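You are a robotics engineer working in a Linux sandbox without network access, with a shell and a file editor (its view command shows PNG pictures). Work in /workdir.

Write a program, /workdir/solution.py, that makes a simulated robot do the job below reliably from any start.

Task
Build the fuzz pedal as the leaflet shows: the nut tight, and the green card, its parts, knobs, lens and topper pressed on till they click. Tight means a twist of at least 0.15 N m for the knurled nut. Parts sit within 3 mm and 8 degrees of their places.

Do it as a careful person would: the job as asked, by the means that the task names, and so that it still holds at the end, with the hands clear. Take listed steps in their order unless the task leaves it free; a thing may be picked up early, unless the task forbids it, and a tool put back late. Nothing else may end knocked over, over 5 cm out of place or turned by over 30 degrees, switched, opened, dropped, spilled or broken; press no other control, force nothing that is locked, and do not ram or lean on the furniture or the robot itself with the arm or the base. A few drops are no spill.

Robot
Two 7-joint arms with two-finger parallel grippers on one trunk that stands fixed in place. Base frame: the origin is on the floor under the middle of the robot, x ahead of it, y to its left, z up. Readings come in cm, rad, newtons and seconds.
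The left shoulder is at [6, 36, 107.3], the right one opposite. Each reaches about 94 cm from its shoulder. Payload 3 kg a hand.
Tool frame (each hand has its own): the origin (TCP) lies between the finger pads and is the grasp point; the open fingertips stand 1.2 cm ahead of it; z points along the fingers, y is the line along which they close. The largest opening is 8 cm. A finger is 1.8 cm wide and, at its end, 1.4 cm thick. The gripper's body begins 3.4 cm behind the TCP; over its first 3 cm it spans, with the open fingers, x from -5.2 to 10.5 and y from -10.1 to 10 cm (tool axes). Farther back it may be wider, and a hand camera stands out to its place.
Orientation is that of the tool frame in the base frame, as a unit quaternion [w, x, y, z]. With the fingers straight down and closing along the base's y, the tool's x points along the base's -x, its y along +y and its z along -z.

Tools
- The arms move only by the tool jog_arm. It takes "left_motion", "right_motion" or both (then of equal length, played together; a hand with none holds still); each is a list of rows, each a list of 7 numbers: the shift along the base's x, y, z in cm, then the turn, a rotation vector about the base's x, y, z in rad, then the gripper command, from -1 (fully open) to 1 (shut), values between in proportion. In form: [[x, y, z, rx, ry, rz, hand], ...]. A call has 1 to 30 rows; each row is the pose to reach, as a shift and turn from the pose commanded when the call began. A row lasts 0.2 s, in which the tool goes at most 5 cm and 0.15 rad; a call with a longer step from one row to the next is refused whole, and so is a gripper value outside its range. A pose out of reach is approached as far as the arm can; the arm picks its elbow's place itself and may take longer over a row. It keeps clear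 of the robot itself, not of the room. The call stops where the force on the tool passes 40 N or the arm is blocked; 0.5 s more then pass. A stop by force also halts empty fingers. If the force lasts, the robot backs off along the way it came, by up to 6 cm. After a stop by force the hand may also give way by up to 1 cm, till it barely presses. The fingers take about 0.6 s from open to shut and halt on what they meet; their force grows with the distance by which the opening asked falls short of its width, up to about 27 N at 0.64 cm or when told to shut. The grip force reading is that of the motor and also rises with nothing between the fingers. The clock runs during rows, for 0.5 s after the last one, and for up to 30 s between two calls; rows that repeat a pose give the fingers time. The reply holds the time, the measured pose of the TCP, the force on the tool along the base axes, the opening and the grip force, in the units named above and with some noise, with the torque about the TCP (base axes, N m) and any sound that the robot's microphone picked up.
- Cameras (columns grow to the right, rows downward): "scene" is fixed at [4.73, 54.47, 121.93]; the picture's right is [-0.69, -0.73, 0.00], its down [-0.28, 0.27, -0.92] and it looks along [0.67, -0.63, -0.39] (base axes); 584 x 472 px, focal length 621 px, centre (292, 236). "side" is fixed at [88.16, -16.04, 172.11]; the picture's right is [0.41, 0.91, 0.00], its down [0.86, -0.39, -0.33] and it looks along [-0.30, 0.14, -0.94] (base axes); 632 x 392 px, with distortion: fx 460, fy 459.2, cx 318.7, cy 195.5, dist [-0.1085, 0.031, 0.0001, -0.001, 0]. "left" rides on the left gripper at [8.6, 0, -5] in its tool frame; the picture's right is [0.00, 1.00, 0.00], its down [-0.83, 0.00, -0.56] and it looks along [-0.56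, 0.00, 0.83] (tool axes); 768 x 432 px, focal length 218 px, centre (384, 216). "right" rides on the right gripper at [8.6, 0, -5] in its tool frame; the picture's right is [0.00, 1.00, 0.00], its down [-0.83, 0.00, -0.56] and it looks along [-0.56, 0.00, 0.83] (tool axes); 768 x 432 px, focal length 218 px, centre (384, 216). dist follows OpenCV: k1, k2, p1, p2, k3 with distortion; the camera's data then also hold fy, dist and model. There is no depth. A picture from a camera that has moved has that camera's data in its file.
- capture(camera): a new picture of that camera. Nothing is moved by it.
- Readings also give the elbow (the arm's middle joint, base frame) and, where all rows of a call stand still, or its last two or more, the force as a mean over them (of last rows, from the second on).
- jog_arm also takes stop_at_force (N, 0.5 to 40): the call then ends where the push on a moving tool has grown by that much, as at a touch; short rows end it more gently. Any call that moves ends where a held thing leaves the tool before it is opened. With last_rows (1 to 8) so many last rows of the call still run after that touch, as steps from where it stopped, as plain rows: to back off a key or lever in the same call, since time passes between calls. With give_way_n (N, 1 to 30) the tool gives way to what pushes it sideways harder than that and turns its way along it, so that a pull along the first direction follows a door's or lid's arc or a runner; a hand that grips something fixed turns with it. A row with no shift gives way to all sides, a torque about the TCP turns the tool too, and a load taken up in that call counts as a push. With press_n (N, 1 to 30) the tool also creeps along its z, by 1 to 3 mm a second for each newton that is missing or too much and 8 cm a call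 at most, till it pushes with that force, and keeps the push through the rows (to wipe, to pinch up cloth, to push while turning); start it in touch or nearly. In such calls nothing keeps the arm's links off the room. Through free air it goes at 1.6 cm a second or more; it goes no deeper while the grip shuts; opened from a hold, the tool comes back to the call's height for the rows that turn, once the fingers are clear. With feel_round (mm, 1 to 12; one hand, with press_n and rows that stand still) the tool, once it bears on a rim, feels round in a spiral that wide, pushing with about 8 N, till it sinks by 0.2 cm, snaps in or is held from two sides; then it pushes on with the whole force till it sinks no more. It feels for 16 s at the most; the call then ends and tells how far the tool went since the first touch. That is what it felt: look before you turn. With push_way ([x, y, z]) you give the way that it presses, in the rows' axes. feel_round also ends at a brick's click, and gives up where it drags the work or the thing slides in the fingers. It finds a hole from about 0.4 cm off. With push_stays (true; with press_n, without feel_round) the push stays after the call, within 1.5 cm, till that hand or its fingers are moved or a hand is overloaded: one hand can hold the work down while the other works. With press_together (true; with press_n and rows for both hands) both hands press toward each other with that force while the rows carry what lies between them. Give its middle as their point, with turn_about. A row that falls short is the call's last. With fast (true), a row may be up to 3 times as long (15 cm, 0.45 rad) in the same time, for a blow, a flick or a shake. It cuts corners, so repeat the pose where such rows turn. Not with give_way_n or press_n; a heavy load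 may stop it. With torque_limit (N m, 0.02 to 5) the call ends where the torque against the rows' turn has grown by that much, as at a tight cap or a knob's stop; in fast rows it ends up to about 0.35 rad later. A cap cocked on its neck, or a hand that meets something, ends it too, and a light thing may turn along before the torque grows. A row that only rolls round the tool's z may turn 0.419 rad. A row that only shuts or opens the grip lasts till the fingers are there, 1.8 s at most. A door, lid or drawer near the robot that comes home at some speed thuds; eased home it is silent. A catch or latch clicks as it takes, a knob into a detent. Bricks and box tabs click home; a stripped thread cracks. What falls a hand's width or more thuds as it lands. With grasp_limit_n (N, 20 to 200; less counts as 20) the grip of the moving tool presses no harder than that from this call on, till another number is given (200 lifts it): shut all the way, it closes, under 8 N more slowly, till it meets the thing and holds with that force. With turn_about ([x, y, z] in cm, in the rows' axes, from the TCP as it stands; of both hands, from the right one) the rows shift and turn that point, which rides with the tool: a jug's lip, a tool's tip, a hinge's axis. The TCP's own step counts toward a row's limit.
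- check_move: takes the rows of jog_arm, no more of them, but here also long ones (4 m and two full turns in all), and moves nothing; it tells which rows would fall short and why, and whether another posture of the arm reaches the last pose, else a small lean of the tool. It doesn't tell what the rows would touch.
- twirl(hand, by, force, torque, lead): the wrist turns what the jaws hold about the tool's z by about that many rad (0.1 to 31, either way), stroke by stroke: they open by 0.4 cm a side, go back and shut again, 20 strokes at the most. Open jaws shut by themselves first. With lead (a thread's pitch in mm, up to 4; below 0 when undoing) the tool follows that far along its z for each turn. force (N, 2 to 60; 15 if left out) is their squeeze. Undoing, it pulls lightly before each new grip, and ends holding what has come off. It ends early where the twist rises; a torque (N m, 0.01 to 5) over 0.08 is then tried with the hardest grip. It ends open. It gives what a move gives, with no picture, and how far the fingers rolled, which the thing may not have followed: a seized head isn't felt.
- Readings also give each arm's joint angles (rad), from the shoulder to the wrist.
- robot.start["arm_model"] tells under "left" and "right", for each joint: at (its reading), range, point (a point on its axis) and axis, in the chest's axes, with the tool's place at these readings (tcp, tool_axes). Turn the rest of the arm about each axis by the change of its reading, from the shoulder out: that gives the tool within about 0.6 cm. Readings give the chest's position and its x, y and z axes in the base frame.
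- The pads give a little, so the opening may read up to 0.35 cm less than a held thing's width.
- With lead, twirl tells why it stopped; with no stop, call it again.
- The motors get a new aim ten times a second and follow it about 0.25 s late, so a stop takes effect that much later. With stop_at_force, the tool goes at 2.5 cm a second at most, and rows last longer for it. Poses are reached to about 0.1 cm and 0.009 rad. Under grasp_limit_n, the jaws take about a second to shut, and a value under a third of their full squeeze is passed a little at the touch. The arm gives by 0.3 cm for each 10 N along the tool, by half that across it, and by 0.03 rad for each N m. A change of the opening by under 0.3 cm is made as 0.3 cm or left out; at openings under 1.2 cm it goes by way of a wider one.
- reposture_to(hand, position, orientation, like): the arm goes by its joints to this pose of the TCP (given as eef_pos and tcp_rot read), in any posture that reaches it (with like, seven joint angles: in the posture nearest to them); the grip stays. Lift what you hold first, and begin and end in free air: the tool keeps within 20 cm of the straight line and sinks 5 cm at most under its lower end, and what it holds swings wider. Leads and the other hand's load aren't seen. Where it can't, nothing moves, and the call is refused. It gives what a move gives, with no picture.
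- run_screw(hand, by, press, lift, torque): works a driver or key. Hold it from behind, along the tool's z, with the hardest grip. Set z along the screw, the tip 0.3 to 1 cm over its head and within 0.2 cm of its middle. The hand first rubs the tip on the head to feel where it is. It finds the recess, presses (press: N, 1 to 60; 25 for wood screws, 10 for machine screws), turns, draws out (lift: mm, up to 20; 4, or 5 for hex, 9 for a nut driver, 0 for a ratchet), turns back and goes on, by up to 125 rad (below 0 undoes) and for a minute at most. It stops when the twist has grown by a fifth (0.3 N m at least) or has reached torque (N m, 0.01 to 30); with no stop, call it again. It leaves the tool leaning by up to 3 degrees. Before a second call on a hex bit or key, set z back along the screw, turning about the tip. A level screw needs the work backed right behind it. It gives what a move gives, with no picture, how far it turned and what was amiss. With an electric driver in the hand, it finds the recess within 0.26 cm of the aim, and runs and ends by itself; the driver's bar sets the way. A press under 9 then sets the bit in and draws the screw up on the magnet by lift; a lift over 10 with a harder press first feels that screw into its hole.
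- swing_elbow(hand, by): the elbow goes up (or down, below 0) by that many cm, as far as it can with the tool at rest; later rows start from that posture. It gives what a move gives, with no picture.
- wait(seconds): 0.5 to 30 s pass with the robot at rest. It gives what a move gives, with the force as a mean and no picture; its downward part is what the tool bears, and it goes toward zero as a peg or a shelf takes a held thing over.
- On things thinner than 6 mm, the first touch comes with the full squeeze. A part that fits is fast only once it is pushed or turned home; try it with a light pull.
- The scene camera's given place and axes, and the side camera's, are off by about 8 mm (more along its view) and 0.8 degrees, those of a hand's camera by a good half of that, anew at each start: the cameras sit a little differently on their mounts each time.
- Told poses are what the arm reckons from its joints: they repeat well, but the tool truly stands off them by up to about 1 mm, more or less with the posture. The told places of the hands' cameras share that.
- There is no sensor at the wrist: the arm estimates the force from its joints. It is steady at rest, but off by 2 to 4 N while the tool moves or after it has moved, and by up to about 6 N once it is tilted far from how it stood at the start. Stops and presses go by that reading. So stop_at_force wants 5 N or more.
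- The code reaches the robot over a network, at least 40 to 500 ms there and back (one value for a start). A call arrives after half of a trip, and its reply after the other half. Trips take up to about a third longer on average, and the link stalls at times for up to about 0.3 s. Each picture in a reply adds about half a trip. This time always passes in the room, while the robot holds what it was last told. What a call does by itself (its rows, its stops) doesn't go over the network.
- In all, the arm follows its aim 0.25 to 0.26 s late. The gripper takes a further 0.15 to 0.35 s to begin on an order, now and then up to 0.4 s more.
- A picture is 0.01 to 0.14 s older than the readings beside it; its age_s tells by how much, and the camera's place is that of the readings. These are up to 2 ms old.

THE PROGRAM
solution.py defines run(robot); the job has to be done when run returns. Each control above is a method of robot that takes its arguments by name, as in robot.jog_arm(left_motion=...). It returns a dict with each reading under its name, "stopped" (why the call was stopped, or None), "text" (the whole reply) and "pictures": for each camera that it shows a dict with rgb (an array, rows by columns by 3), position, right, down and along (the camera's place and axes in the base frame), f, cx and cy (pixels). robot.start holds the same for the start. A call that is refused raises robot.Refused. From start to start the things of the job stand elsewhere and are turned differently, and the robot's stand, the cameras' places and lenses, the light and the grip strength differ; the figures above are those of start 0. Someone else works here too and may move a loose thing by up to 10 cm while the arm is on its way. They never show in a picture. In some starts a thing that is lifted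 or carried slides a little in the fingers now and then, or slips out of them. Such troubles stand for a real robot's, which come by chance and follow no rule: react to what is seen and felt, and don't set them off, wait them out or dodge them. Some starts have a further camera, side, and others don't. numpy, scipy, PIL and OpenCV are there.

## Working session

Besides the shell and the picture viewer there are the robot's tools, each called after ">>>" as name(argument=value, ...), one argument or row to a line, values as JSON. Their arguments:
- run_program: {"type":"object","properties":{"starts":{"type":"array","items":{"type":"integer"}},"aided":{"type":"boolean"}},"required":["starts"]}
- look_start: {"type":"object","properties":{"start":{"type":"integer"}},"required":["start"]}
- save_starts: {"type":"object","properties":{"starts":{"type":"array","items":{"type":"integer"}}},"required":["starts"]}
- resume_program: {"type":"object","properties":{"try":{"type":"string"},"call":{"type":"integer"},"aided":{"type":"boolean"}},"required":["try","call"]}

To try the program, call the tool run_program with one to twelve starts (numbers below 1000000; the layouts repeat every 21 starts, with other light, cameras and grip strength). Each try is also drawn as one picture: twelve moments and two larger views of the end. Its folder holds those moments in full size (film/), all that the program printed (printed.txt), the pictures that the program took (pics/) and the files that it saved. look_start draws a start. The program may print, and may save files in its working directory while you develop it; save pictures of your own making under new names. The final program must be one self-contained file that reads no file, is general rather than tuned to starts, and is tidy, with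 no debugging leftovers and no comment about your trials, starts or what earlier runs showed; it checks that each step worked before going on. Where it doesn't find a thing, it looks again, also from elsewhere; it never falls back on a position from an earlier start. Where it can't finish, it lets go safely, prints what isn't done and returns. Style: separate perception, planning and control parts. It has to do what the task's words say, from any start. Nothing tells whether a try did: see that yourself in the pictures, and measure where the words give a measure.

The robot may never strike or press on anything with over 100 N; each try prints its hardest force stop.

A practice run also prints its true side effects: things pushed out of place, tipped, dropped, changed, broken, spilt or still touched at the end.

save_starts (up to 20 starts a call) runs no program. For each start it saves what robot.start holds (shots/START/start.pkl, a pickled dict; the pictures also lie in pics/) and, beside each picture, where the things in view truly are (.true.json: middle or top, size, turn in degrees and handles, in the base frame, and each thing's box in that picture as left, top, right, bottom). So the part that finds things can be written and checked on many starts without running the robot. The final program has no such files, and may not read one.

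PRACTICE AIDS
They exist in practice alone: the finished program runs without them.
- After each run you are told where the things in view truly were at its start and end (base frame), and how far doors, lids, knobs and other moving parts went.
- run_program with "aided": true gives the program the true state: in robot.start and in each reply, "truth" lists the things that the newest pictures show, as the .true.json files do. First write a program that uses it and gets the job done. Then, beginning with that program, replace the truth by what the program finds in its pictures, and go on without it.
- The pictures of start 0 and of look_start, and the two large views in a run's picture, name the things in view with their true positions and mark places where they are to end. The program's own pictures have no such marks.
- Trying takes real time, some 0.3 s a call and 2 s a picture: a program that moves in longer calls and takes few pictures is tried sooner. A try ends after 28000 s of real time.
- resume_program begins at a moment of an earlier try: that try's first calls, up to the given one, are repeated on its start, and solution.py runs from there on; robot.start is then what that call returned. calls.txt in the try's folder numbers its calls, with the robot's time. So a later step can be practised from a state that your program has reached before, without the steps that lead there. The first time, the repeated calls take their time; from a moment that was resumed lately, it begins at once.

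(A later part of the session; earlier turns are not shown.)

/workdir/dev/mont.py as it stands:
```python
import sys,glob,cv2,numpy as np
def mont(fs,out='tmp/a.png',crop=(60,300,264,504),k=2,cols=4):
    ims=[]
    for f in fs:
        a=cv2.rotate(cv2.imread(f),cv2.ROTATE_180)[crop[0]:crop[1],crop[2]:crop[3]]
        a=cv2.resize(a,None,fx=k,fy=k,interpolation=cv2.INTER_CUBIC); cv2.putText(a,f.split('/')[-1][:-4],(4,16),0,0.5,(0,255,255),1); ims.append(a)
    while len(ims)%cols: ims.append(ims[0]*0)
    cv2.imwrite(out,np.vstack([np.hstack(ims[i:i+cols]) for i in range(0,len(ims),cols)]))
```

>>> resume_program(
  try="runs/011_start3",
  call=283,
  aided=true,
)

```text
start 3: the program ran to its end; ended at 808 s after 125 calls; force stops 0; side effects: none; picture: runs/012_start3/film.png
truly, at the start (base frame, cm): pedal battery middle [72.5, 18.0, 75.9], turned -12.0 degrees; board spacer middle [56.4, 28.2, 75.9], turned -35.0 degrees; board spacer middle [65.5, 27.9, 75.9], turned -61.0 degrees; board spacer middle [50.4, 25.0, 76.9], turned -99.0 degrees; board spacer middle [52.6, 31.6, 75.9], turned -110.0 degrees; pedal cover middle [59.2, 3.8, 77.8], turned -90.0 degrees; switch washer middle [65.0, -28.5, 77.0], turned -90.0 degrees; pedal circuit card middle [59.2, 12.2, 78.8], turned -90.0 degrees; chip middle [65.4, -15.5, 77.0], turned -90.0 degrees; film capacitor middle [50.1, -36.7, 76.4], turned -128.0 degrees; film capacitor middle [56.7, -38.9, 76.4], turned 38.0 degrees; knurled nut middle [59.2, -28.5, 76.4], turned -90.0 degrees; pedal knob middle [64.1, -34.7, 76.7], turned -142.0 degrees; pedal knob middle [58.4, -34.7, 76.7], turned 85.0 degrees; pedal knob middle [51.4, -31.1, 76.7], turned 24.0 degrees; lamp lens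 middle [68.0, -36.8, 76.5], turned -167.0 degrees
truly, at the end (base frame, cm): pedal battery middle [72.2, 18.1, 75.9], turned -12.0 degrees; board spacer middle [53.8, -9.0, 77.2], turned -34.0 degrees; board spacer middle [53.8, -4.9, 77.2], turned -68.0 degrees; board spacer middle [65.0, -5.0, 77.2], turned -112.0 degrees; pedal cover middle [59.4, -7.0, 78.1], turned -90.0 degrees; switch washer middle [55.2, -7.0, 80.1], turned -90.0 degrees; pedal circuit card middle [59.4, -6.9, 80.1], turned -90.0 degrees; chip middle [65.5, -15.5, 77.0], turned -90.0 degrees; film capacitor middle [59.7, -8.6, 79.0], turned -90.0 degrees; film capacitor middle [52.0, -19.9, 76.6], turned 90.0 degrees; knurled nut middle [55.2, -6.9, 80.7], turned -106.0 degrees; pedal knob middle [62.8, -26.1, 76.9], turned -66.0 degrees; pedal knob middle [64.0, -8.4, 80.9], turned -91.0 degrees; pedal knob middle [61.4, -6.9, 80.9], turned -90.0 degrees; lamp lens middle [58.4, -6.9, 80.6], turned -167.0 degrees; switch topper middle [47.7, -24.2, 76.0], turned 103.0 degrees
1.7  0.6  0.2] w 0.0 g 16.5 | ["stopped in row 8 (right hand): the force on the tool changed by as much as was asked; the commanded pose now lies on the row's line, as far along as the tool got"] []
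press8 t 718.1 p [64.04 -8.27 82.94] F [-3.1  0.4  9.1] w 0.0 g 16.7 | [] []
press13 t 720.1 p [64.06 -8.27 82.93] F [-4.4 -0.4 13. ] w 0.0 g 17.0 | [] []
press18 t 722.0 p [64.07 -8.31 82.84] F [-6.2 -2.1 17.9] w 0.0 g 16.6 | ['heard: snap'] ['heard']
   truth [([62.7, -26.2, 76.9], -66.0, 90, [75.8, 78.0]), ([64.0, -8.4, 80.9], -91.0, 0, [80.1, 81.6]), ([51.5, -31.1, 76.7], 23.0, 0, [76.0, 77.5])]
at t 729.9 p [ 51.45 -31.12  77.95] F [-0.4  0.6  0. ] w 3.19 g 0.1 | [] []
shut t 731.2 p [ 51.44 -31.12  77.94] F [-0.3  0.8 -0.1] w 1.83 g 22.1 | [] []
down t 741.7 p [61.41 -6.97 82.25] F [-0.2  1.7  0. ] w 1.83 g 22.0 | [] []
   truth [([62.7, -26.2, 76.9], -66.0, 90, [75.8, 78.0]), ([64.0, -8.4, 80.9], -91.0, 0, [80.1, 81.6]), ([61.4, -6.9, 81.1], -89.0, 0, [80.3, 81.8])]
   truth [([62.7, -26.2, 76.9], -66.0, 90, [75.8, 78.0]), ([64.0, -8.4, 80.9], -91.0, 0, [80.1, 81.6]), ([61.4, -6.9, 81.0], -90.0, 0, [80.3, 81.8])]
touch t 751.5 p [61.45 -6.94 82.99] F [-1.2  0.3  2.3] w 0.0 g 16.3 | [] []
press8 t 753.5 p [61.47 -6.94 82.97] F [-3.6 -0.4  8.9] w 0.0 g 16.6 | [] []
press13 t 755.5 p [61.49 -6.93 82.96] F [-4.8 -1.1 12.7] w 0.0 g 16.7 | [] []
press18 t 757.4 p [61.49 -6.93 82.83] F [-7.5 -2.6 19. ] w 0.0 g 16.3 | ['heard: snap'] ['heard']
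   truth [([62.7, -26.1, 76.9], -66.0, 90, [75.8, 78.0]), ([64.0, -8.4, 80.9], -91.0, 0, [80.1, 81.6]), ([61.4, -6.9, 80.9], -90.0, 0, [80.1, 81.6])]
at t 766.1 p [ 68.06 -36.78  77.54] F [-0.8  0.8  0.5] w 2.6 g 0.2 | [] []
shut t 767.6 p [ 68.06 -36.79  77.55] F [-0.7  0.6  0.5] w 1.22 g 22.0 | [] []
down t 777.5 p [58.29 -6.95 81.83] F [1.7 1.6 2.7] w 1.22 g 22.0 | [] []
   truth [([58.3, -6.9, 81.0], -167.0, 0, [80.4, 81.5])]
   truth [([58.4, -6.9, 80.7], -167.0, 0, [80.1, 81.2])]
touch t 786.1 p [58.23 -6.82 82.42] F [0.3 1.8 0.8] w 0.0 g 17.3 | ["stopped in row 10 (right hand): the force on the tool changed by as much as was asked; the commanded pose now lies on the row's line, as far along as the tool got"] []
press8 t 788.1 p [58.25 -6.82 82.4 ] F [-2.2  0.1  6.8] w 0.0 g 16.7 | [] []
press13 t 790.0 p [58.27 -6.81 82.38] F [-5.8  0.2 13. ] w 0.0 g 16.3 | [] []
press18 t 791.9 p [58.26 -6.82 82.29] F [-8.1 -1.6 18.8] w 0.0 g 16.6 | ['heard: snap'] ['heard']
   truth [([58.4, -6.9, 80.6], -167.0, 0, [80.0, 81.1])]
```

```bash
cd /workdir; d=$(ls -d runs/* | tail -1); sed -e 's/stopped in row/ROW/g' $d/printed.txt | cut -c1-330 | head -60; tail -1 $d/calls.txt
```

```text
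twirl t 478.4 p [55.07 -6.99 82.08] F [-0.6  1.   0. ] w 3.93 g 0.1 | ['heard: snap', 'fingers rolled: 6.283', 'strokes: 4'] ['heard']
     [-0.26, -0.07, -0.04] strokes: 4
   truth [([55.1, -7.0, 81.2], -90.0, 0, [80.8, 81.6])]
twirl t 507.2 p [55.11 -7.   82.03] F [-0.9  1.4 -0.2] w 3.93 g 0.1 | ['fingers rolled: 6.283', 'strokes: 4'] []
     [-0.24, -0.08, 0.04] strokes: 4
   truth [([55.1, -7.0, 81.1], -91.0, 0, [80.7, 81.5])]
twirl t 536.2 p [55.2  -7.   82.05] F [-0.4  2.  -1.6] w 3.91 g 0.1 | ['fingers rolled: 6.283', 'strokes: 4'] []
     [-0.21, 0.0, 0.07] strokes: 4
   truth [([55.2, -7.0, 81.0], -90.0, 0, [80.6, 81.4])]
twirl t 564.7 p [55.23 -7.   82.04] F [-1.5  1.2  0.3] w 3.91 g 0.0 | ['fingers rolled: 6.283', 'strokes: 4'] []
     [-0.12, -0.09, -0.06] strokes: 4
   truth [([55.2, -7.0, 80.9], -89.0, 0, [80.5, 81.3])]
twirl t 593.5 p [55.2  -6.99 82.04] F [-0.1  1.3 -0.3] w 3.89 g 0.1 | ['fingers rolled: 6.283', 'strokes: 4'] []
     [-0.14, 0.0, 0.01] strokes: 4
   truth [([55.1, -7.0, 80.8], -88.0, 0, [80.4, 81.2])]
twirl t 622.0 p [55.17 -7.01 82.04] F [-0.4  1.5 -0.8] w 3.95 g 0.1 | ['fingers rolled: 6.283', 'strokes: 4'] []
     [-0.28, -0.01, 0.04] strokes: 4
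   truth [([55.2, -7.0, 80.7], -82.0, 0, [80.3, 81.1])]
twirl t 636.2 p [55.19 -7.   82.03] F [ 0.   0.6 -0.4] w 3.84 g 0.1 | ['fingers rolled: 0.471', 'strokes: 2', 'stopped: the twist at the wrist rose to the torque asked for'] []
     [-0.17, 0.09, 0.15] stopped: the twist at the wrist rose to the torque asked for
   truth [([55.2, -7.0, 80.7], -106.0, 0, [80.3, 81.1])]
at t 646.6 p [ 64.31 -34.72  77.92] F [-0.6 -0.1 -0.7] w 3.23 g 0.1 | [] []
shut t 648.4 p [ 64.3  -34.73  77.93] F [-0.4 -0.1 -0.8] w 1.83 g 22.5 | [] []
down t 657.9 p [63.95 -5.53 82.32] F [-0.1  1.   2. ] w 0.0 g 15.4 | [] []
   truth [([62.7, -26.2, 76.9], -66.0, 90, [75.8, 78.0]), ([58.5, -34.7, 76.7], 85.0, 0, [76.0, 77.5]), ([51.5, -31.1, 76.7], 23.0, 0, [76.0, 77.5])]
   truth [([62.7, -26.2, 76.9], -66.0, 90, [75.8, 78.0]), ([58.5, -34.7, 76.7], 85.0, 0, [76.0, 77.5]), ([51.5, -31.1, 76.7], 23.0, 0, [76.0, 77.5])]
touch t 668.3 p [64.05 -5.5  82.78] F [-0.4  2.  -0.3] w 0.0 g 17.2 | [] []
press8 t 670.2 p [64.06 -5.49 82.33] F [-2.7  0.   8.4] w 0.0 g 17.6 | [] []
press13 t 672.2 p [64.08 -5.47 82.32] F [-4.9 -1.1 12.6] w 0.0 g 17.3 | [] []
press18 t 674.2 p [64.09 -5.46 82.31] F [-5.  -0.6 17.8] w 0.0 g 17.7 | [] []
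press23 t 676.2 p [64.09 -5.45 82.31] F [-7.5 -2.  23.7] w 0.0 g 17.0 | [] []
press28 t 678.1 p [64.1  -5.44 82.3 ] F [-9.1 -3.1 27.7] w 0.0 g 17.5 | [] []
   truth [([62.7, -26.2, 76.9], -66.0, 90, [75.8, 78.0]), ([58.5, -34.7, 76.7], 85.0, 0, [76.0, 77.5]), ([51.5, -31.1, 76.7], 23.0, 0, [76.0, 77.5])]
at t 686.4 p [ 58.49 -34.66  77.93] F [-0.8  2.4 -0.5] w 3.19 g 0.1 | [] []
shut t 687.5 p [ 58.49 -34.67  77.93] F [-0.7  2.4 -0.6] w 1.83 g 22.3 | [] []
down t 699.3 p [64.01 -8.33 82.88] F [-0.2  0.7  0.6] w 1.83 g 21.8 | ["ROW 9 (right hand): the force on the tool changed by as much as was asked; the commanded pose now lies on the row's line, as far along as the tool got"] []
   truth [([62.7, -26.2, 76.9], -66.0, 90, [75.8, 78.0]), ([64.0, -8.3, 81.8], -90.0, 0, [81.0, 82.5]), ([51.5, -31.1, 76.7], 23.0, 0, [76.0, 77.5])]
feel t 705.8 p [63.92 -8.4  82.15] F [1.2 2.2 1. ] w 1.83 g 21.8 | ['the right tool went since the first touch: [-0.13, -0.05, 0.02]', 'ROW 6 (right hand): it sank and bears again, or is held from two sides; the commanded pose is now the measured one'] []
   truth [([62.7, -26.2, 76.9], -66.0, 90, [75.8, 78.0]), ([63.9, -8.4, 81.0], -91.0, 1, [80.3, 81.8]), ([51.5, -31.1, 76.7], 23.0, 0, [76.0, 77.5])]
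   truth [([62.7, -26.2, 76.9], -66.0, 90, [75.8, 78.0]), ([63.9, -8.4, 81.0], -91.0, 0, [80.3, 81.8]), ([51.5, -31.1, 76.7], 23.0, 0, [76.0, 77.5])]
touch t 716.2 p [64.02 -8.26 82.98] F [-1.7  0.6  0.2] w 0.0 g 16.5 | ["ROW 8 (right hand): the force on the tool changed by as much as was asked; the commanded pose now lies on the row's line, as far along as the tool got"] []
press8 t 718.1 p [64.04 -8.27 82.94] F [-3.1  0.4  9.1] w 0.0 g 16.7 | [] []
press13 t 720.1 p [64.06 -8.27 82.93] F [-4.4 -0.4 13. ] w 0.0 g 17.0 | [] []
press18 t 722.0 p [64.07 -8.31 82.84] F [-6.2 -2.1 17.9] w 0.0 g 16.6 | ['heard: snap'] ['heard']
   truth [([62.7, -26.2, 76.9], -66.0, 90, [75.8, 78.0]), ([64.0, -8.4, 80.9], -91.0, 0, [80.1, 81.6]), ([51.5, -31.1, 76.7], 23.0, 0, [76.0, 77.5])]
at t 729.9 p [ 51.45 -31.12  77.95] F [-0.4  0.6  0. ] w 3.19 g 0.1 | [] []
shut t 731.2 p [ 51.44 -31.12  77.94] F [-0.3  0.8 -0.1] w 1.83 g 22.1 | [] []
down t 741.7 p [61.41 -6.97 82.25] F [-0.2  1.7  0. ] w 1.83 g 22.0 | [] []
   truth [([62.7, -26.2, 76.9], -66.0, 90, [75.8, 78.0]), ([64.0, -8.4, 80.9], -91.0, 0, [80.1, 81.6]), ([61.4, -6.9, 81.1], -89.0, 0, [80.3, 81.8])]
   truth [([62.7, -26.2, 76.9], -66.0, 90, [75.8, 78.0]), ([64.0, -8.4, 80.9], -91.0, 0, [80.1, 81.6]), ([61.4, -6.9, 81.0], -90.0, 0, [80.3, 81.8])]
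touch t 751.5 p [61.45 -6.94 82.99] F [-1.2  0.3  2.3] w 0.0 g 16.3 | [] []
press8 t 753.5 p [61.47 -6.94 82.97] F [-3.6 -0.4  8.9] w 0.0 g 16.6 | [] []
press13 t 755.5 p [61.49 -6.93 82.96] F [-4.8 -1.1 12.7] w 0.0 g 16.7 | [] []
press18 t 757.4 p [61.49 -6.93 82.83] F [-7.5 -2.6 19. ] w 0.0 g 16.3 | ['heard: snap'] ['heard']
   truth [([62.7, -26.1, 76.9], -66.0, 90, [75.8, 78.0]), ([64.0, -8.4, 80.9], -91.0, 0, [80.1, 81.6]), ([61.4, -6.9, 80.9], -90.0, 0, [80.1, 81.6])]
at t 766.1 p [ 68.06 -36.78  77.54] F [-0.8  0.8  0.5] w 2.6 g 0.2 | [] []
shut t 767.6 p [ 68.06 -36.79  77.55] F [-0.7  0.6  0.5] w 1.22 g 22.0 | [] []
down t 777.5 p [58.29 -6.95 81.83] F [1.7 1.6 2.7] w 1.22 g 22.0 | [] []
   truth [([58.3, -6.9, 81.0], -167.0, 0, [80.4, 81.5])]
   truth [([58.4, -6.9, 80.7], -167.0, 0, [80.1, 81.2])]
408 807.9 s jog_arm
```

```bash
cd /workdir
python3 -c "
import sys; sys.path.insert(0,'dev')
from mont import *
fs=sorted(glob.glob('runs/012_start3/pics/*right.png')); print(fs[-26:])
a=[cv2.rotate(cv2.imread(f),cv2.ROTATE_180) for f in fs[-3:]]
top=np.hstack([cv2.resize(x[150:432,234:534],None,fx=2,fy=2,interpolation=cv2.INTER_CUBIC) for x in a])
gs=sorted(glob.glob('runs/010_start3/pics/*right.png')); print(gs[-16:])
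mont([fs[-21],fs[-20],fs[-19],fs[-9],fs[-5],fs[-4]],out='tmp/b.png',crop=(80,260,284,484),k=3,cols=3)
cv2.imwrite('tmp/a.png',np.vstack([top,cv2.imread('tmp/b.png')]))
"
```

```text
['runs/012_start3/pics/330_right.png', 'runs/012_start3/pics/334_right.png', 'runs/012_start3/pics/351_right.png', 'runs/012_start3/pics/354_right.png', 'runs/012_start3/pics/357_right.png', 'runs/012_start3/pics/360_right.png', 'runs/012_start3/pics/364_right.png', 'runs/012_start3/pics/368_right.png', 'runs/012_start3/pics/383_right.png', 'runs/012_start3/pics/386_right.png', 'runs/012_start3/pics/391_right.png', 'runs/012_start3/pics/396_right.png', 'runs/012_start3/pics/410_right.png', 'runs/012_start3/pics/413_right.png', 'runs/012_start3/pics/417_right.png', 'runs/012_start3/pics/420_right.png', 'runs/012_start3/pics/433_right.png', 'runs/012_start3/pics/437_right.png', 'runs/012_start3/pics/441_right.png', 'runs/012_start3/pics/444_right.png', 'runs/012_start3/pics/456_right.png', 'runs/012_start3/pics/459_right.png', 'runs/012_start3/pics/463_right.png']
['runs/010_start3/pics/175_right.png', 'runs/010_start3/pics/181_right.png', 'runs/010_start3/pics/190_right.png', 'runs/010_start3/pics/195_right.png', 'runs/010_start3/pics/200_right.png', 'runs/010_start3/pics/220_right.png', 'runs/010_start3/pics/226_right.png', 'runs/010_start3/pics/234_right.png', 'runs/010_start3/pics/239_right.png', 'runs/010_start3/pics/242_right.png', 'runs/010_start3/pics/262_right.png', 'runs/010_start3/pics/266_right.png', 'runs/010_start3/pics/269_right.png', 'runs/010_start3/pics/283_right.png']
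```

View /workdir/tmp/a.png

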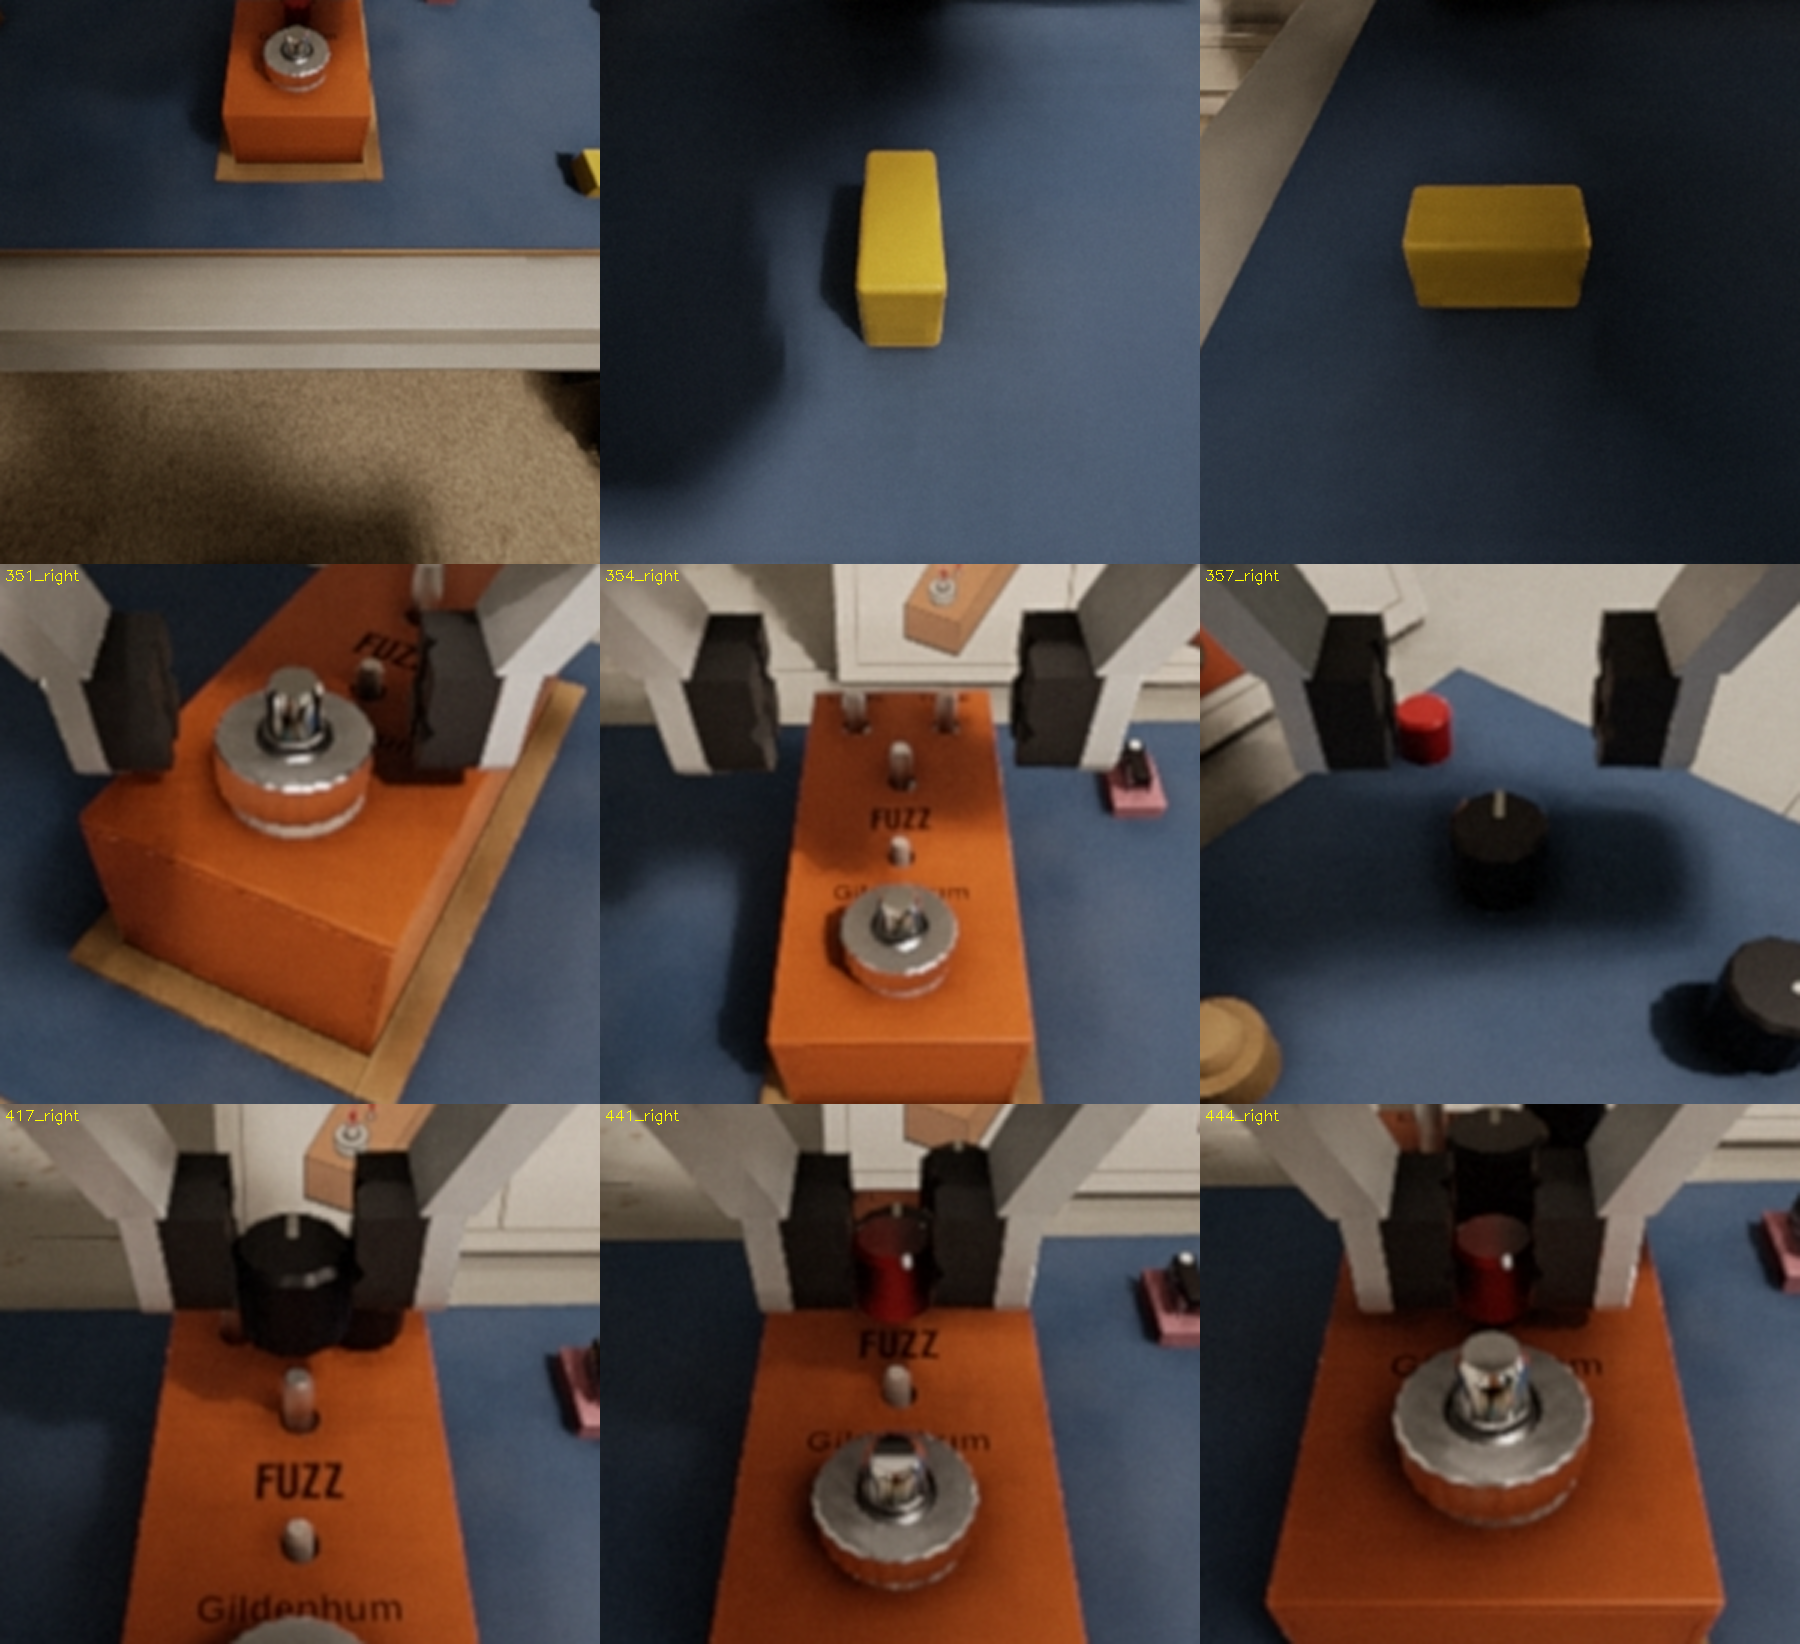

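```bash
cd /workdir; ls; ls dev tmp runs; cat dev/lib0.py
```

```text
dev
pics
runs
shots
solution.py
start0
tmp
dev:
__pycache__
ba.py
lib0.py
mont.py
probe.py

runs:
003_start3
004_start0
005_start0
006_start0
007_start3
008_start3
009_start3
010_start3
011_start3
012_start3

tmp:
a.png
b.png
geo.py
list.py
list.txt
o.py
off006.pkl
import numpy as np, time, cv2, os
from scipy.spatial.transform import Rotation as Rot
DOWN=np.array([[-1.,0,0],[0,1,0],[0,0,-1]])
def Rx(a): return Rot.from_rotvec([a,0,0]).as_matrix()
def Ry(a): return Rot.from_rotvec([0,a,0]).as_matrix()
def Rz(a): return Rot.from_rotvec([0,0,a]).as_matrix()
def qmat(q): return Rot.from_quat([q[1],q[2],q[3],q[0]]).as_matrix()
rad=np.radians
class Arm:
    def __init__(s,robot,side,st):
        s.r=robot;s.side=side;s.st=st;s.grip=-1.0
    @property
    def p(s): return np.array(s.st['last'][s.side+'_eef_pos'],float)
    @property
    def R(s): return qmat(s.st['last'][s.side+'_tcp_rot'])
    @property
    def F(s): return np.array(s.st['last'][s.side+'_wrist_force'],float)
    @property
    def w(s): return s.st['last'][s.side+'_width']
    def note(s,r):
        s.st['last']={**s.st['last'],**r}; return r
    def jog(s,rows,**k):
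        return s.note(s.r.jog_arm(**{s.side+'_motion':[[float(x) for x in r] for r in rows]},**k))
    def move(s,p=None,R=None,grip=None,step=3.0,hold=0,**k):
        p=s.p if p is None else np.array(p,float); R=s.R if R is None else R
        if grip is not None: s.grip=grip
        d=p-s.p; rv=Rot.from_matrix(R@s.R.T).as_rotvec()
        n=int(max(1,np.ceil(np.linalg.norm(d)/step),np.ceil(np.linalg.norm(rv)/0.14)))
        if n+hold>30:
            s.move(s.p+d/2,Rot.from_rotvec(rv/2).as_matrix()@s.R,step=step,**k); return s.move(p,R,step=step,hold=hold,**k)
        rows=[[*(d*i/n),*(rv*i/n),s.grip] for i in range(1,n+1)]
        r=s.jog(rows+[rows[-1]]*hold,**k)
        return r
    def shot(s):
        r=s.r.capture(camera=s.side); return r['pictures'][s.side]
    def cam_at(s,c,R,**k):
        return s.move(np.array(c)-R@np.array([8.6,0,-5]),R,**k)
def arms(robot):
    st={'last':dict(robot.start)}
    return Arm(robot,'left',st),Arm(robot,'right',st)
def brief(a,r,tag=''):
    ex=[l for l in r['text'].split('\n') if not l.startswith(('time','left_','right_','chest','left joints','right joints','truth'))]
    ex=[e[:170] for e in ex if not e.startswith('stops so far')]
    print(tag,'t',r['time'],'p',a.p,'F',a.F,'w',a.w,'g',r[a.side+'_gripper_force'],'|',ex,[k for k in r if 'sound' in k or 'hear' in k])
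def gval(w): return float(np.clip(1-w/4,-1,1))
def settle(a,p,R,n=3,tag=''):
    for i in range(n):
        e=np.array(p)-a.p; rv=Rot.from_matrix(R@a.R.T).as_rotvec()
        if tag: print(tag,'err',e.round(2),np.degrees(rv).round(2))
        if np.abs(e).max()<0.025: break
        a.jog([[*e,*rv,a.grip]]*2)
def things(r,name): return [t for t in r['truth'] if name in t['name']]
def show(a,name):
    r=a.r.capture(camera='side')
    print('   truth',[(t['centre'],t['yaw'],t['tilt'],t['foot_top_z']) for t in things(r,name)]); return r

def tool(yaw,pitch=0): return Rz(rad(yaw))@Ry(rad(pitch))@DOWN
class Arm2(Arm):
    def sync(s): s.cp=s.p.copy(); s.cR=s.R.copy()
    def go(s,p=None,R=None,grip=None,step=3.0,hold=0,**k):
        if not hasattr(s,'cp'): s.sync()
        p=s.cp if p is None else np.array(p,float); R=s.cR if R is None else R
        if grip is not None: s.grip=grip
        d=p-s.cp; rv=Rot.from_matrix(R@s.cR.T).as_rotvec()
        n=int(max(1,np.ceil(np.linalg.norm(d)/step),np.ceil(np.linalg.norm(rv)/0.14)))
        if n+hold>30:
            s.go(s.cp+d/2,Rot.from_rotvec(rv/2).as_matrix()@s.cR,step=step,**k); return s.go(p,R,step=step,hold=hold,**k)
        rows=[[*(d*i/n),*(rv*i/n),s.grip] for i in range(1,n+1)]
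        r=s.jog(rows+[rows[-1]]*hold,**k); s.cp,s.cR=p,R
        if r['stopped']: s.sync()
        return r
    def hand(s,w):
        s.grip=1 if w==0 else gval(w); return s.jog([[0,0,0,0,0,0,s.grip]])
    def press(s,f,n=6,**k):
        r=s.jog([[0,0,0,0,0,0,s.grip]]*n,press_n=f,**k); s.sync(); return r
    def up(s,h):
        R=s.cR; s.go(s.cp+[0,0,h],hold=1); s.sync()
def arms2(robot):
    st={'last':dict(robot.start)}
    if 'left_eef_pos' not in st['last']: st['last']=robot.wait(seconds=0.5)
    return Arm2(robot,'left',st),Arm2(robot,'right',st)
```

```bash
cd /workdir; cat dev/ba.py; cat dev/probe.py; cat tmp/list.py; cat dev/mont.py
```

```text
import cv2,numpy as np,pickle,itertools
from scipy.optimize import least_squares
from scipy.spatial.transform import Rotation as Rot
def camof(p,off=np.zeros(6)):
    R=np.column_stack([p['right'],p['down'],p['along']]); u,_,vt=np.linalg.svd(R); R=u@vt
    return p['position']+R@off[:3], R@Rot.from_rotvec(off[3:6]).as_matrix()
def proj(p,X,off=np.zeros(6)):
    c,R=camof(p,off); q=(np.asarray(X,float)-c)@R
    return q[...,:2]/q[...,2:]*p['f']+[p['cx']-0.5,p['cy']-0.5]
def rays(p,uv,off=np.zeros(6)):
    c,R=camof(p,off); uv=np.asarray(uv,float)
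    d=np.concatenate([(uv-[p['cx']-0.5,p['cy']-0.5])/p['f'],np.ones(uv.shape[:-1]+(1,))],-1)@R.T
    return c,d/np.linalg.norm(d,axis=-1,keepdims=True)
def ortho(p,off,z,x0,x1,y0,y1,s):
    xs=np.arange(x1,x0,-1/s); ys=np.arange(y1,y0,-1/s)
    X=np.stack([*np.meshgrid(xs,ys,indexing='ij'),np.full((len(xs),len(ys)),z)],-1)
    uv=proj(p,X,off).astype(np.float32); c,R=camof(p,off)
    uv[((X-c)@R)[...,2]<0.5]=-9
    return cv2.remap(p['rgb'],uv[...,0],uv[...,1],cv2.INTER_CUBIC),X,uv
def calib(P,zs,box,off=None):
    off=np.zeros(6) if off is None else off
    for it in range(3):
        M=[]
        for z in zs:
            O=[ortho(p,off,z,*box,25) for p in P]
            G=[cv2.GaussianBlur(o[0].astype(np.float32),(0,0),1.0) for o in O]
            for i,j in itertools.combinations(range(len(P)),2):
                g=cv2.cvtColor(G[i],cv2.COLOR_RGB2GRAY)
                uv=O[i][2]; m=((uv[...,0]>20)&(uv[...,0]<748)&(uv[...,1]>20)&(uv[...,1]<285)).astype(np.uint8)
                pts=cv2.goodFeaturesToTrack(g,25,0.08,12,mask=m,blockSize=7)
                if pts is None: continue
                for u,v in pts[:,0].astype(int):
                    h=11;S=h+(22 if it==0 else 5)
                    if min(u,v)<S or v+S>=g.shape[0] or u+S>=g.shape[1]: continue
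                    r=cv2.matchTemplate(G[j][v-S:v+S+1,u-S:u+S+1],G[i][v-h:v+h+1,u-h:u+h+1],cv2.TM_CCOEFF_NORMED)
                    b,a=np.unravel_index(r.argmax(),r.shape)
                    if r[b,a]<0.93 or min(a,b)==0 or max(a,b)==len(r)-1: continue
                    da=0.5*(r[b,a-1]-r[b,a+1])/(r[b,a-1]-2*r[b,a]+r[b,a+1]); db=0.5*(r[b-1,a]-r[b+1,a])/(r[b-1,a]-2*r[b,a]+r[b+1,a])
                    Xj=O[j][1][v,u]-np.array([b+db-(S-h),a+da-(S-h),0])/25
                    w=proj(P[j],Xj,off)
                    if w[1]>285 or w[1]<8: continue
                    M.append((i,j,*uv[v,u],*w))
        M=np.array(M); I=M[:,0].astype(int);J=M[:,1].astype(int)
        def res(o):
            A=np.zeros((len(M),3));B=A.copy();CA=A.copy();CB=A.copy()
            for k,p in enumerate(P):
                CA[I==k],A[I==k]=rays(p,M[I==k,2:4],o); CB[J==k],B[J==k]=rays(p,M[J==k,4:6],o)
            n=np.cross(A,B); n/=np.linalg.norm(n,axis=1,keepdims=True)
            return ((CA-CB)*n).sum(1)
        s=least_squares(res,off,loss='cauchy',f_scale=0.03 if it else 0.08); off=s.x
        print(len(M),off[:3].round(3),np.degrees(off[3:]).round(3),np.median(abs(s.fun)).round(4))
    return off
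if __name__=='__main__':
    log=pickle.load(open('runs/006_start0/log.pkl','rb'))
    oL=calib([l[2] for l in log[:18]],[77.05,76,79.7],(54,74,-2,26))
    oR=calib([l[2] for l in log[18:26]],[76.2,79.7],(54,74,-16,8))
    pickle.dump((oL,oR),open('tmp/off006.pkl','wb'))
from lib0 import *
def pick(a,p,R,w,zs=87):
    a.go([p[0],p[1],zs],R,grip=gval(w)); a.go(np.array(p)+[0,0,2.5],hold=1); a.shot(); brief(a,a.go(p,step=0.6,stop_at_force=7),'at')
    brief(a,a.hand(0),'shut'); a.shot(); a.go([p[0],p[1],zs],step=2)
def put(a,t,R,depth,name,w=1.6,zs=87,feel=3):
    a.go([t[0],t[1],zs],R); a.go(np.array(t)+[0,0,depth],hold=2); a.shot()
    brief(a,a.go(np.array(t)-[0,0,0.1],step=0.2,stop_at_force=6),'down'); show(a,name)
    if a.p[2]>t[2]+0.25: brief(a,a.press(8,feel_round=feel),'feel'); show(a,name)
    a.shot()
    if w: a.hand(w); a.up(5); show(a,name)
def push(a,t,R,name,z=86):
    a.go([t[0],t[1],z],R,grip=1,hold=3); brief(a,a.go(np.array(t)+[0,0,0.9],step=0.4,stop_at_force=6),'touch')
    for f in (8,13,18,23,28):
        r=a.press(f); brief(a,r,'press%d'%f)
        if r.get('heard'): break
    a.up(5); show(a,name)
import json,glob,sys
def load(s):
    d={}
    for f in glob.glob(f'shots/{s}/pics/*.true.json'):
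        for t in json.load(open(f))['things']:
            d[(t['name'],tuple(t.get('centre',t.get('top'))))]=t
    return [d[k] for k in sorted(d)]
if __name__=='__main__':
  for s in range(0,24):
    T=load(s)
    card=[t for t in T if 'card' in t['name']][0]
    cx,cy=card['centre'][:2]
    out=[]
    for t in T:
        n=t['name'].split()[-1][:4]
        out.append('%s(%.1f,%.1f,%.1f y%d%s)'%(n,t['centre'][0]-cx,t['centre'][1]-cy,t['centre'][2],t['yaw'],' T%d'%t['tilt'] if t['tilt'] else ''))
    print(s,len(T),card['centre'],' '.join(out))
import sys,glob,cv2,numpy as np
def mont(fs,out='tmp/a.png',crop=(60,300,264,504),k=2,cols=4):
    ims=[]
    for f in fs:
        a=cv2.rotate(cv2.imread(f),cv2.ROTATE_180)[crop[0]:crop[1],crop[2]:crop[3]]
        a=cv2.resize(a,None,fx=k,fy=k,interpolation=cv2.INTER_CUBIC); cv2.putText(a,f.split('/')[-1][:-4],(4,16),0,0.5,(0,255,255),1); ims.append(a)
    while len(ims)%cols: ims.append(ims[0]*0)
    cv2.imwrite(out,np.vstack([np.hstack(ims[i:i+cols]) for i in range(0,len(ims),cols)]))
```

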